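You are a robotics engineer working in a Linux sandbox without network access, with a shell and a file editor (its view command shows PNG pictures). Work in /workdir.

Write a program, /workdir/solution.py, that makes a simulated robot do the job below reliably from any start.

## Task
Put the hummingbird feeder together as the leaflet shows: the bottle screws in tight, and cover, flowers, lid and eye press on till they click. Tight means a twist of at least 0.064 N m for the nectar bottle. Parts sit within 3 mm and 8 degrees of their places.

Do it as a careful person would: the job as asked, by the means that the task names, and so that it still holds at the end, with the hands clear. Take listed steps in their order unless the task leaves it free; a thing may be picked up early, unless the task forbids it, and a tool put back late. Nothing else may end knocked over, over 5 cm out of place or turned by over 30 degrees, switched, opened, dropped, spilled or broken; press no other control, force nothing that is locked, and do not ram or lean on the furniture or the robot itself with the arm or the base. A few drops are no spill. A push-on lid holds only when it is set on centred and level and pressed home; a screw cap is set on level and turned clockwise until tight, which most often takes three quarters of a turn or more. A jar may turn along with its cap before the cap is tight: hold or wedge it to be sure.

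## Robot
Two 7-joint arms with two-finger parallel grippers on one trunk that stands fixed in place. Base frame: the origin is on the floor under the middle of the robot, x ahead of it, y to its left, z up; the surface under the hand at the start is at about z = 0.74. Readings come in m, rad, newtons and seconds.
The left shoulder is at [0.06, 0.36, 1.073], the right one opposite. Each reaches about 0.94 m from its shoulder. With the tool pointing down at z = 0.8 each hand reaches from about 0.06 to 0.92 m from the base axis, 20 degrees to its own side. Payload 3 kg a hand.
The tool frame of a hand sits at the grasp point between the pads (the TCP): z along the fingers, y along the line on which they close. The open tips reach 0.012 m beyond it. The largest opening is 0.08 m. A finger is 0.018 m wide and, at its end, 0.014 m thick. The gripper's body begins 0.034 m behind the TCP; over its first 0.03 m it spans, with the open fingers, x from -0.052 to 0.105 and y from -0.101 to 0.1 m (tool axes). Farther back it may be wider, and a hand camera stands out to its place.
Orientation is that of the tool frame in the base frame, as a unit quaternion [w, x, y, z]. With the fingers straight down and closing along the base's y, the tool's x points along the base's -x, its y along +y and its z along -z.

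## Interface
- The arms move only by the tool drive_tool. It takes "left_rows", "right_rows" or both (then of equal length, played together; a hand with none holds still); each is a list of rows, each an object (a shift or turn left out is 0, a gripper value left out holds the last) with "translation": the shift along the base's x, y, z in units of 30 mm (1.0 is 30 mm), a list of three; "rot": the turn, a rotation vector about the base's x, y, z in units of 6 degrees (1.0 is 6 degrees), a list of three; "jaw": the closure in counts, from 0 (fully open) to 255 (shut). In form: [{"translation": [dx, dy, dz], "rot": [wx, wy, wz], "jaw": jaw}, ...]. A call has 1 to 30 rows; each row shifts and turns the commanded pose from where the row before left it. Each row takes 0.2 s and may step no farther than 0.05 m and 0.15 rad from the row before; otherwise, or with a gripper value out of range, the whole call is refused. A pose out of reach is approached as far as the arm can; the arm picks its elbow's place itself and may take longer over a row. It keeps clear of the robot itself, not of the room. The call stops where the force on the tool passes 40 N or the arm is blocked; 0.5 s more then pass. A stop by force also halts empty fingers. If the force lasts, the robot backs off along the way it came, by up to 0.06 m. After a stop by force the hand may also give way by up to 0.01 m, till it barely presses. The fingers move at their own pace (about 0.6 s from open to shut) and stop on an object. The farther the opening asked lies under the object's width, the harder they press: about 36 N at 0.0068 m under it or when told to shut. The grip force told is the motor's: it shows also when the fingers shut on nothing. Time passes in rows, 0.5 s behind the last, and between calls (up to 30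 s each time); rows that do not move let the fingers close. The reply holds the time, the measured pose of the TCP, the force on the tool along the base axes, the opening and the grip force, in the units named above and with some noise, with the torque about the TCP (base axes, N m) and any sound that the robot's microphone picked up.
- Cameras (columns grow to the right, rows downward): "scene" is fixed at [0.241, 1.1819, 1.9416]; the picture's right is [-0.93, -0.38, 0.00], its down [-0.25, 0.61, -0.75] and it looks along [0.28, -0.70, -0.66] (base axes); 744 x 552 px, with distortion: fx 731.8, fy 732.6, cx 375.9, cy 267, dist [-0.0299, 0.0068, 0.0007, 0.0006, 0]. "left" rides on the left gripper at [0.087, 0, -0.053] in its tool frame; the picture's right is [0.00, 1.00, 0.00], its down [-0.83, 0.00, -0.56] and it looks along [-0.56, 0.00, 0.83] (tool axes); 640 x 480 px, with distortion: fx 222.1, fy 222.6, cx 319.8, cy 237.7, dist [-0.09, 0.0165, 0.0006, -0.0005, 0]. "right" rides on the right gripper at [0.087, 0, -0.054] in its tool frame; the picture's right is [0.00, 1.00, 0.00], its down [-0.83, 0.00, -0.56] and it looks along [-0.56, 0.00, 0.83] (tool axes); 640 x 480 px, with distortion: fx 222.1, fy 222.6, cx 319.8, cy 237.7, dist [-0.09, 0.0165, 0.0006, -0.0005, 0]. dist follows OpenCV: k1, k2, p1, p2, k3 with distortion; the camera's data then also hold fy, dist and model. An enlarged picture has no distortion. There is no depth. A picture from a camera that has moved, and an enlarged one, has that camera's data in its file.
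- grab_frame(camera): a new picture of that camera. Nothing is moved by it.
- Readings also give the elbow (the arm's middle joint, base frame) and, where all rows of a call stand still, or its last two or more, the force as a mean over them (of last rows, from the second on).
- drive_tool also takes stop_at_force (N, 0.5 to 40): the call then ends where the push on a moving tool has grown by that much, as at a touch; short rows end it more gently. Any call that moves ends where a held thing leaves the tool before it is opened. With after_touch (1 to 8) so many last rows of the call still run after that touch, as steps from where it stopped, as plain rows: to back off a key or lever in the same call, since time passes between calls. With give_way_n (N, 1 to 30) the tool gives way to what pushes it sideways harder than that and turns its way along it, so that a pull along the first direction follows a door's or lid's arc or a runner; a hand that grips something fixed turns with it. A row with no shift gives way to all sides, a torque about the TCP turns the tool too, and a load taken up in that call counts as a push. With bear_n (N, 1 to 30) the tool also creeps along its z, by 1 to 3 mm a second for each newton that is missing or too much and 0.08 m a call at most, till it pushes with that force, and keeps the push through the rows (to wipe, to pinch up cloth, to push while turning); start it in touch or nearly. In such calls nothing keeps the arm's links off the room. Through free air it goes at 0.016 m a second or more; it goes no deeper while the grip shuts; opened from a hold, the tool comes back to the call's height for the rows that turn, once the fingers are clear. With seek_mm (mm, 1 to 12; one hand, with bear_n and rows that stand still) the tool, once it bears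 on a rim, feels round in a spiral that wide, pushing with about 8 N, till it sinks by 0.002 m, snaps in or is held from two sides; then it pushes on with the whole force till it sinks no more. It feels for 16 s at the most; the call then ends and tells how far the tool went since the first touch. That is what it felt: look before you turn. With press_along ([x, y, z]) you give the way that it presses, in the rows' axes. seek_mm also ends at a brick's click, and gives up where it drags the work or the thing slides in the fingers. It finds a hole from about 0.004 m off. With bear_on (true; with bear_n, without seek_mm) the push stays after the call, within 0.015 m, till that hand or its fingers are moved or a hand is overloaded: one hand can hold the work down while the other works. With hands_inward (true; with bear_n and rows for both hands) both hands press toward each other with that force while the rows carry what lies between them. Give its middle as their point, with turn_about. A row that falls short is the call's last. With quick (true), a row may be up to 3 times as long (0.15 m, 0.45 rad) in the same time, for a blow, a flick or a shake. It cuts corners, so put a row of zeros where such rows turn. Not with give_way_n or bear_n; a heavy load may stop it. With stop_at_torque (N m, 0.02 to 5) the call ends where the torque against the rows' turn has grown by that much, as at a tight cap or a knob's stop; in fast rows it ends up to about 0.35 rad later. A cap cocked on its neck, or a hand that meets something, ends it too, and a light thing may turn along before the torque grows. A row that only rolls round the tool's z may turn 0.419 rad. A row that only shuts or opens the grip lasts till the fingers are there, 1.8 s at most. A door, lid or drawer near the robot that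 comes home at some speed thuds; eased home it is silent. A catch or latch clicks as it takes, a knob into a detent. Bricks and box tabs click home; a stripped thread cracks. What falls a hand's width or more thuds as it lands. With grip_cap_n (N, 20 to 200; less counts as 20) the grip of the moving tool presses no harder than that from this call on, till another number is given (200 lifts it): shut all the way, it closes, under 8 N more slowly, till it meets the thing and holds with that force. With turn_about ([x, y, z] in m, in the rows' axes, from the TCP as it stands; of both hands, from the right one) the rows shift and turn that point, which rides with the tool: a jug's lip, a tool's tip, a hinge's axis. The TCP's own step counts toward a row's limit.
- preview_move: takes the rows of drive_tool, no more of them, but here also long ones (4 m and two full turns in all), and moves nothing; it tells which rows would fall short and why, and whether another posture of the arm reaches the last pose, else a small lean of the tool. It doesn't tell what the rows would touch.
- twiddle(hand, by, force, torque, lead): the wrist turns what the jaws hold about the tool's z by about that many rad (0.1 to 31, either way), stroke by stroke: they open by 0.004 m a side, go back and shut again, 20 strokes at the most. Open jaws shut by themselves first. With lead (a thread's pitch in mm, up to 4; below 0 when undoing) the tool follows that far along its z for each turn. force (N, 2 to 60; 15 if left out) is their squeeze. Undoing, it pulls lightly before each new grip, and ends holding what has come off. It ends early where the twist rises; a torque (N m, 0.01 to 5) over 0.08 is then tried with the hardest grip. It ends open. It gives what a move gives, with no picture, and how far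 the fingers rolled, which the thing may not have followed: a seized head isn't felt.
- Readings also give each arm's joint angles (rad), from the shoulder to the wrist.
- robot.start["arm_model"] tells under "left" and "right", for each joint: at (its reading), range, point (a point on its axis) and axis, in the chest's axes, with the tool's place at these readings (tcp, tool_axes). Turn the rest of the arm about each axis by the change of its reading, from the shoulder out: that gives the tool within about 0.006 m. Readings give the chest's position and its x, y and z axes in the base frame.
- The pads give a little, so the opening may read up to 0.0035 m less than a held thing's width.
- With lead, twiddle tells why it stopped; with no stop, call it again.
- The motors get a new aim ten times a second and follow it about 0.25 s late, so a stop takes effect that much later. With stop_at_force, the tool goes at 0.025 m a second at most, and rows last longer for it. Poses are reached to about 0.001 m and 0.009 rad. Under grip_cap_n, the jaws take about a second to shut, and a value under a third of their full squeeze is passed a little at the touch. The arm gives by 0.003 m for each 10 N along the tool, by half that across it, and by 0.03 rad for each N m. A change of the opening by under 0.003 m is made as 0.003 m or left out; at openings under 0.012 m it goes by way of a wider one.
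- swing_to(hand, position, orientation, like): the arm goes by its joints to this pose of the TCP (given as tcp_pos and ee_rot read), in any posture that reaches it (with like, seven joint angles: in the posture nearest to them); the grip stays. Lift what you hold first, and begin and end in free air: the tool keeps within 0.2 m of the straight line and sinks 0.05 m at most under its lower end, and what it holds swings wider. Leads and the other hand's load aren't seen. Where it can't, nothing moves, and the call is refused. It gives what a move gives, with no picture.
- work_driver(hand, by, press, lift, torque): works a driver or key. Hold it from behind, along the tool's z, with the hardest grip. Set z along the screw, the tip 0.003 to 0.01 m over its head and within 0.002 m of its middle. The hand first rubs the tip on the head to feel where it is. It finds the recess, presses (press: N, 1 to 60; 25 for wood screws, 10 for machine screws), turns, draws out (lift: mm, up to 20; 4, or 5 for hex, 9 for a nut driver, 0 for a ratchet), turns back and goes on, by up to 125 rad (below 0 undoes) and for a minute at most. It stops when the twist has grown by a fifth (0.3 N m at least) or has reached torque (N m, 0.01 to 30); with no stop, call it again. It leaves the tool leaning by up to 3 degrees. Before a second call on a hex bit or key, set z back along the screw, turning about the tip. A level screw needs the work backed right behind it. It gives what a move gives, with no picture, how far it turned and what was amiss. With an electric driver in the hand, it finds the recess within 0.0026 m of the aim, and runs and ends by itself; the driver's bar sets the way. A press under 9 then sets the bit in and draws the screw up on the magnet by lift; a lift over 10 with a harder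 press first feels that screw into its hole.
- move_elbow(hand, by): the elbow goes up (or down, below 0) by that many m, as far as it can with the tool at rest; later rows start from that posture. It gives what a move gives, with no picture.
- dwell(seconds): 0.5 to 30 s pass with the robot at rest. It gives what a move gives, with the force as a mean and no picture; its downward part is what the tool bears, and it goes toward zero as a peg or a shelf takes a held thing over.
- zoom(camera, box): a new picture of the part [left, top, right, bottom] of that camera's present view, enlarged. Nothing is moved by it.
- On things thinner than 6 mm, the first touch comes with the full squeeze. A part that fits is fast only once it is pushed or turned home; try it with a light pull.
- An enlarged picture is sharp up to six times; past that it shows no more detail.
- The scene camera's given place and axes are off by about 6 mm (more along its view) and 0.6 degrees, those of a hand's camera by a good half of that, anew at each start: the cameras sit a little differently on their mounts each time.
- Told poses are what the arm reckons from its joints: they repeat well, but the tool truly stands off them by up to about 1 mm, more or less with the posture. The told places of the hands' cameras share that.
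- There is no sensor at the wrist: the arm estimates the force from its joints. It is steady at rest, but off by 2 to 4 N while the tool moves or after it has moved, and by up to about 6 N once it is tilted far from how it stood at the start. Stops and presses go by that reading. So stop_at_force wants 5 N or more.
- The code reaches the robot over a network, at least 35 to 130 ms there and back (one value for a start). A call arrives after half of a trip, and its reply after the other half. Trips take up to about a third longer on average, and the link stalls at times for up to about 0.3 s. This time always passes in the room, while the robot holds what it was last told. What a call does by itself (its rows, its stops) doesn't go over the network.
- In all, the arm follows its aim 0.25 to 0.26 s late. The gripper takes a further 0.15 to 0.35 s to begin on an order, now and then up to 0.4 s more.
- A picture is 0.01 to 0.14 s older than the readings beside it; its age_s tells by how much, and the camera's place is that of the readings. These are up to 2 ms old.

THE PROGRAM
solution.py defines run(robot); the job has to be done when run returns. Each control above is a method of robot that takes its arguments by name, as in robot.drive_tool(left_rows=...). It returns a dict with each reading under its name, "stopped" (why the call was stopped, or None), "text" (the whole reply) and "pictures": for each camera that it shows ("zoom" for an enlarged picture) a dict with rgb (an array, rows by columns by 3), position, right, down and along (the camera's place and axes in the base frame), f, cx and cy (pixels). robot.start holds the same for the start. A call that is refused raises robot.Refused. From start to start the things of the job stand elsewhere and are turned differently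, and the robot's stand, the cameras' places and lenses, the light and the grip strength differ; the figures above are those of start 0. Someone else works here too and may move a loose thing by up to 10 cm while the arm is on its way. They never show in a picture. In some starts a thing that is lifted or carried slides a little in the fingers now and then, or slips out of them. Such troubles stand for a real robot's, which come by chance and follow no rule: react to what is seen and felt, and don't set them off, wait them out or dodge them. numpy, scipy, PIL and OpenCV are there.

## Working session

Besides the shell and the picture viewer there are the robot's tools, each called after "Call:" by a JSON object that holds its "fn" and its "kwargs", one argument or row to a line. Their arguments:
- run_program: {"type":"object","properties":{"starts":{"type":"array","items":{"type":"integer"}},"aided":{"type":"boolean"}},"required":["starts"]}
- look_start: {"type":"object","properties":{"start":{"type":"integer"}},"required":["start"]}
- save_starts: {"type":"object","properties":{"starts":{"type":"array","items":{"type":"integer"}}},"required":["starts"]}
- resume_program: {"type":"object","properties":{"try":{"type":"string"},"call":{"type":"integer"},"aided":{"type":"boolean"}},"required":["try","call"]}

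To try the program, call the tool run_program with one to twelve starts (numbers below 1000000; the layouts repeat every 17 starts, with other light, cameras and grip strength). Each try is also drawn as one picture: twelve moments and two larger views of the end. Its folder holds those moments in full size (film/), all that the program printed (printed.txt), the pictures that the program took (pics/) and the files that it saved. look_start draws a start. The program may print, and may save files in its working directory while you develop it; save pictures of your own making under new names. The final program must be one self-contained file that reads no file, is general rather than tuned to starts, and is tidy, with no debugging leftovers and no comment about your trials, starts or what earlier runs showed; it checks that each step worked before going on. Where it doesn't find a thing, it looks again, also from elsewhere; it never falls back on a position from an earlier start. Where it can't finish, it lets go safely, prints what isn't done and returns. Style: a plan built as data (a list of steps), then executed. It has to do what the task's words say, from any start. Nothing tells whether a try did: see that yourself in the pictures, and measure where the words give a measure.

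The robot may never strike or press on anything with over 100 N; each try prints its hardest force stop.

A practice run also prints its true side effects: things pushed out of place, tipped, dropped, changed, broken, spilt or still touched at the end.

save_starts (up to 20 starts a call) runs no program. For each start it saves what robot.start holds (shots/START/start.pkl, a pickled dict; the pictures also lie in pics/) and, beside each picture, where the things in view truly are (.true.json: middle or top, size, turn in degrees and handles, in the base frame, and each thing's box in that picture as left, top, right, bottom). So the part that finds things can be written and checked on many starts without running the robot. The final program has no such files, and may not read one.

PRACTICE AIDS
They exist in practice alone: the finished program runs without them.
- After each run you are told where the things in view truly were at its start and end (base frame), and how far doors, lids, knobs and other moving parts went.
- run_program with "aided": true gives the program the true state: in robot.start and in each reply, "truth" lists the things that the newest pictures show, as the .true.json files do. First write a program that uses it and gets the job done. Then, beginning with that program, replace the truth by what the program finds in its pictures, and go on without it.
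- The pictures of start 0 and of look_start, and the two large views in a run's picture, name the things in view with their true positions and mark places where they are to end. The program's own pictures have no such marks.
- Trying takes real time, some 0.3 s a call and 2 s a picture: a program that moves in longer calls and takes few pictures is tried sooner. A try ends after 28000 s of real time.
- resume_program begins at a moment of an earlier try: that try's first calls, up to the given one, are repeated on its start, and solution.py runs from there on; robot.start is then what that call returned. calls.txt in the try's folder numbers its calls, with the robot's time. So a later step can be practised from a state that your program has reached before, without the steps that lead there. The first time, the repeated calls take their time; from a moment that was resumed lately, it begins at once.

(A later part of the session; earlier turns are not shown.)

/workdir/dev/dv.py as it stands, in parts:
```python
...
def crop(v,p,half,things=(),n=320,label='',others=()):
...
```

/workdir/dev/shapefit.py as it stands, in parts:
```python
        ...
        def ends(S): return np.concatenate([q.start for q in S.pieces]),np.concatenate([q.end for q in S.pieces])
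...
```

```bash
cd /workdir; md5sum solution.py runs/059_start149/solution.py; grep setback runs/05[89]_start*/printed.txt | sed 's/runs\/05._//; s/\/printed.txt//' | uniq -c; grep -n -B14 -A3 "stopped on its way" solution.py; awk '$2>640' runs/059_start147/calls.txt | awk '{printf "%s:%s:%s ", $1,$2,$4}' | cut -c1-3000; echo; ls runs/059_start147/film
python - <<'E'
from PIL import Image, ImageDraw
import glob
runs=sorted(glob.glob('/workdir/runs/05[89]_start*'))
sheet=Image.new('RGB',(4*480,3*356))
for i,r in enumerate(runs):
    im=Image.open(r+'/film.png').convert('RGB').crop((50,600,589,1000)).resize((480,356))
    ImageDraw.Draw(im).text((4,4),r[-3:],fill=(255,0,0))
    sheet.paste(im,(i%4*480,i//4*356))
sheet.save('/tmp/ends.png')
E
```

```text
3636c502f636b32eb607b4fdac65b29d  solution.py
3636c502f636b32eb607b4fdac65b29d  runs/059_start149/solution.py
      1 start138:setback: the flower slipped out of the fingers
      1 start141:setback: the hanging eye is not where it was
      2 start143:setback: the flower slipped out of the fingers
      3 start144:setback: the basin slipped out of the fingers
      1 start144:setback: the flower does not sit in its place
      1 start146:setback: the flower is not where it was
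      1 start147:setback: the right arm was stopped on its way
      1 start148:setback: the float valve slipped out of the fingers
1457-            "preview_move", **{f"{self.side}_rows": rows_through(path, 1.0, 1.0)[:30]})["text"]
1458-
1459-    def travel(self, goal, relief, load=np.zeros((0, 3))):
1460-        """Go to a pose high over everything; gently with a `load`, the points of a held thing in the tool frame."""
1461-        pace = 0.6 if len(load) else 1.0
1462-        path = self.sweep(self.pose, goal, 0.03 * pace, 0.13 * pace)
1463-        if miss(self.pose, goal)[0] > 0.03 or miss(self.pose, goal)[1] > 0.2:
1464-            points = np.concatenate([apply(path, np.concatenate([finger_points(self.gap), HAND_BODY, load])),
1465-                                     self.posture(path).bulk], 1)
1466-            lack = (np.maximum(relief.height(points, 18 * MM) + 0.02, TABLE + 0.06) - points[..., 2]).max(1)
1467-            heights = np.pad(path[:, 2, 3] + np.maximum(lack, 0), 2, "edge")
1468-            path[:, 2, 3] = np.lib.stride_tricks.sliding_window_view(heights, 5).max(1)
1469-        through = self.move(*path, goal, stride=0.045 * pace)
1470-        if not through or miss(self.pose, goal)[0] > 0.01 or miss(self.pose, goal)[1] > 0.1:
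1471:            raise Setback(f"the {self.side} arm was stopped on its way")
1472-
1473-    def park(self, relief):
1474-        """Go to the arm's place of rest, and stand there in an easy posture."""
413:643.0:drive_tool 414:643.1:zoom 415:646.5:drive_tool 416:646.6:zoom 417:650.0:drive_tool 418:650.1:zoom 419:652.3:drive_tool 420:653.5:drive_tool 421:656.9:drive_tool 422:657.6:drive_tool 423:658.4:drive_tool 424:659.2:drive_tool 425:660.9:drive_tool 426:662.7:drive_tool 427:662.8:zoom 428:665.2:drive_tool 429:666.2:drive_tool 430:667.3:drive_tool 431:667.4:zoom 432:668.7:zoom 433:671.6:preview_move 434:672.6:drive_tool 435:675.5:drive_tool 436:675.5:zoom 437:677.1:drive_tool 438:677.9:drive_tool 439:679.5:drive_tool 440:680.3:drive_tool 441:681.0:drive_tool 442:681.8:drive_tool 443:683.8:drive_tool 444:688.6:drive_tool 445:688.7:zoom 446:689.1:zoom 447:692.1:drive_tool 448:693.0:drive_tool 449:693.7:drive_tool 450:694.5:drive_tool 451:696.1:drive_tool 452:697.3:drive_tool 453:698.5:drive_tool 454:699.4:drive_tool 455:700.5:drive_tool 456:701.8:drive_tool 457:701.9:zoom 458:705.1:drive_tool 459:706.1:drive_tool 460:706.9:drive_tool 461:707.7:drive_tool 462:709.1:drive_tool 463:709.9:drive_tool 464:710.7:drive_tool 465:711.5:drive_tool 466:712.2:drive_tool 467:713.2:drive_tool 468:714.0:drive_tool 469:714.1:zoom 470:715.9:zoom 471:721.6:drive_tool 472:721.7:preview_move 473:725.8:drive_tool 474:725.9:zoom 475:728.1:drive_tool 476:729.1:drive_tool 477:730.0:drive_tool 478:730.8:drive_tool 479:731.6:drive_tool 480:733.4:drive_tool 481:734.6:drive_tool 482:741.5:drive_tool 483:745.0:drive_tool 484:745.1:zoom 485:745.6:zoom 486:747.3:drive_tool 487:748.0:drive_tool 488:748.8:drive_tool 489:749.6:drive_tool 490:750.9:drive_tool 491:751.7:drive_tool 492:752.7:drive_tool 493:752.8:zoom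 494:753.3:zoom 495:754.9:drive_tool 496:755.7:drive_tool 497:756.5:drive_tool 498:757.2:drive_tool 499:758.6:drive_tool 500:759.7:drive_tool 501:759.8:zoom 502:760.2:zoom 503:761.9:drive_tool 504:763.1:drive_tool 505:763.9:drive_tool 506:765.2:drive_tool 507:765.2:zoom 508:765.8:zoom 509:767.5:drive_tool 510:768.2:drive_tool 511:769.0:drive_tool 512:769.8:drive_tool 513:771.0:drive_tool 514:772.2:drive_tool 515:773.4:drive_tool 516:774.5:drive_tool 517:775.9:drive_tool 518:777.6:drive_tool 519:778.4:drive_tool 520:779.9:drive_tool 521:781.0:drive_tool 522:785.9:drive_tool 523:787.5:drive_tool 524:792.5:drive_tool 525:793.6:dwell 526:793.7:zoom 527:793.8:zoom 528:793.9:zoom 529:796.2:drive_tool 530:797.3:dwell 531:797.3:zoom 532:797.4:zoom 533:797.5:zoom 534:799.8:drive_tool 535:800.9:dwell 536:801.0:zoom 537:801.0:zoom 538:801.1:zoom 539:803.6:drive_tool 540:808.2:drive_tool 541:809.3:dwell 542:809.4:zoom 543:809.5:zoom 544:809.6:zoom 545:811.8:drive_tool 546:812.9:dwell 547:813.0:zoom 548:813.1:zoom 549:813.2:zoom 550:815.2:drive_tool 551:816.3:dwell 552:816.4:zoom 553:816.5:zoom 554:816.6:zoom 555:831.2:drive_tool 556:832.4:dwell 557:832.5:zoom 558:832.5:zoom 559:865.1:drive_tool 560:865.2:zoom 561:866.9:drive_tool 562:867.7:drive_tool 563:869.3:drive_tool 564:870.1:drive_tool 565:870.9:drive_tool 566:871.7:drive_tool 567:872.5:drive_tool 568:873.3:drive_tool 569:874

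00_0s.png
01_25s.png
02_93s.png
03_118s.png
04_149s.png
05_195s.png
06_282s.png
07_352s.png
08_444s.png
09_549s.png
10_751s.png
11_880s.png
```

View /tmp/ends.png

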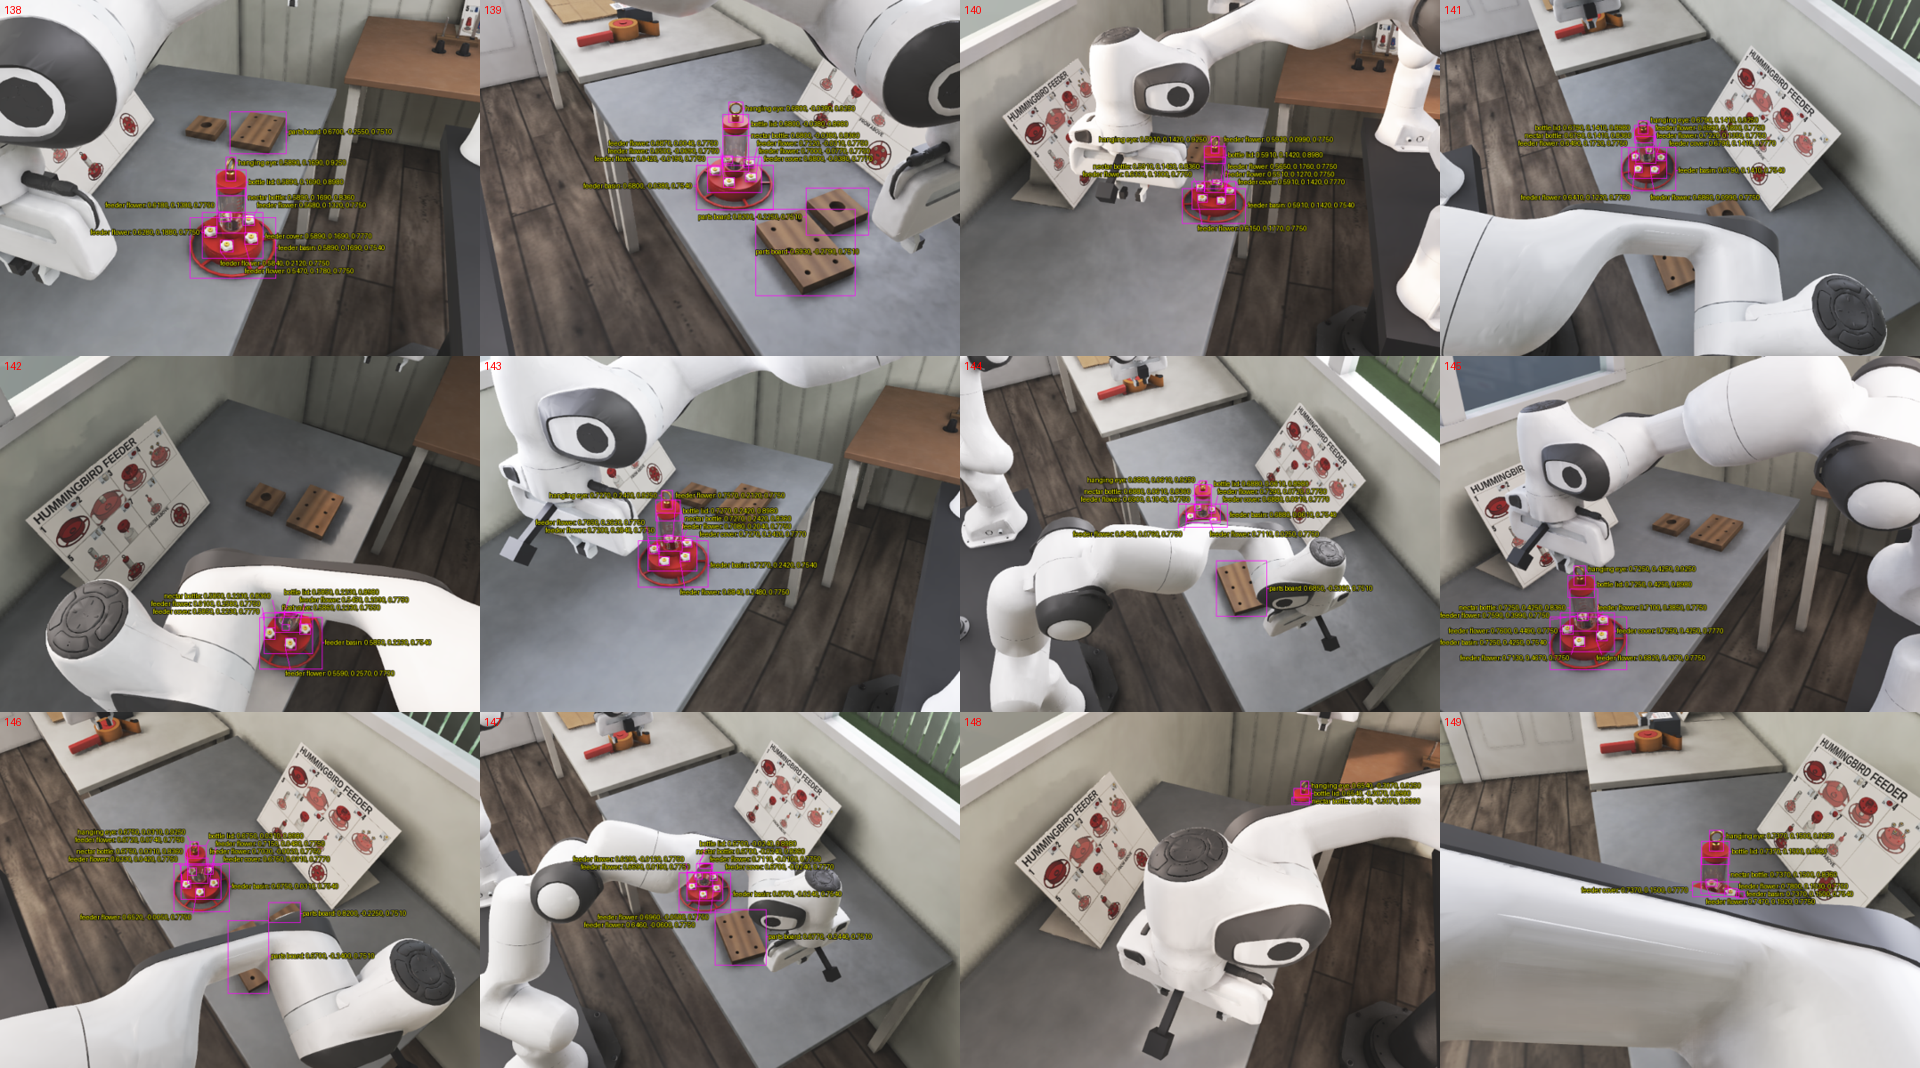

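View /workdir/runs/059_start147/film.png

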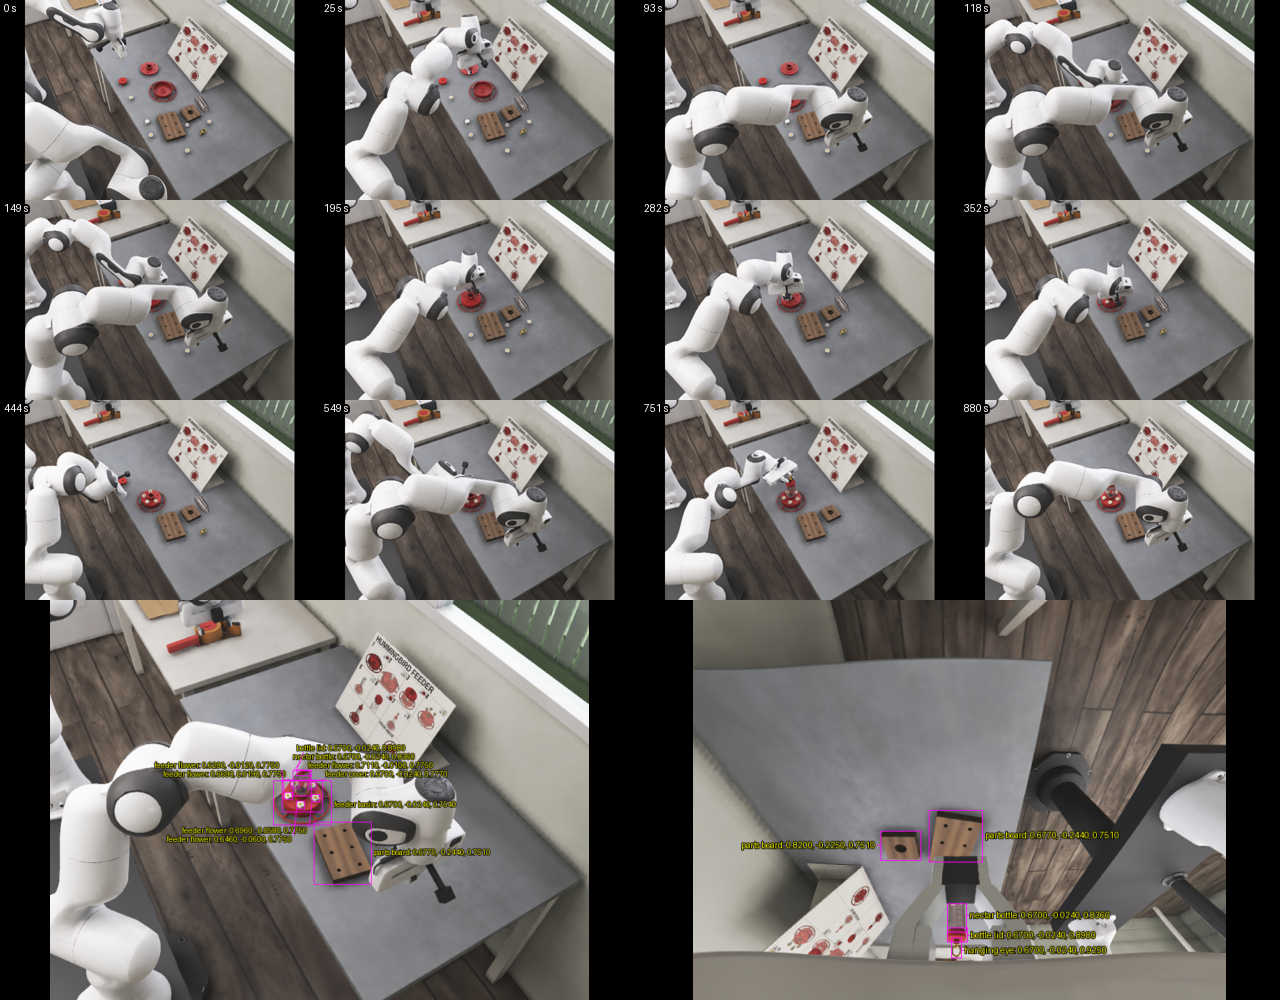

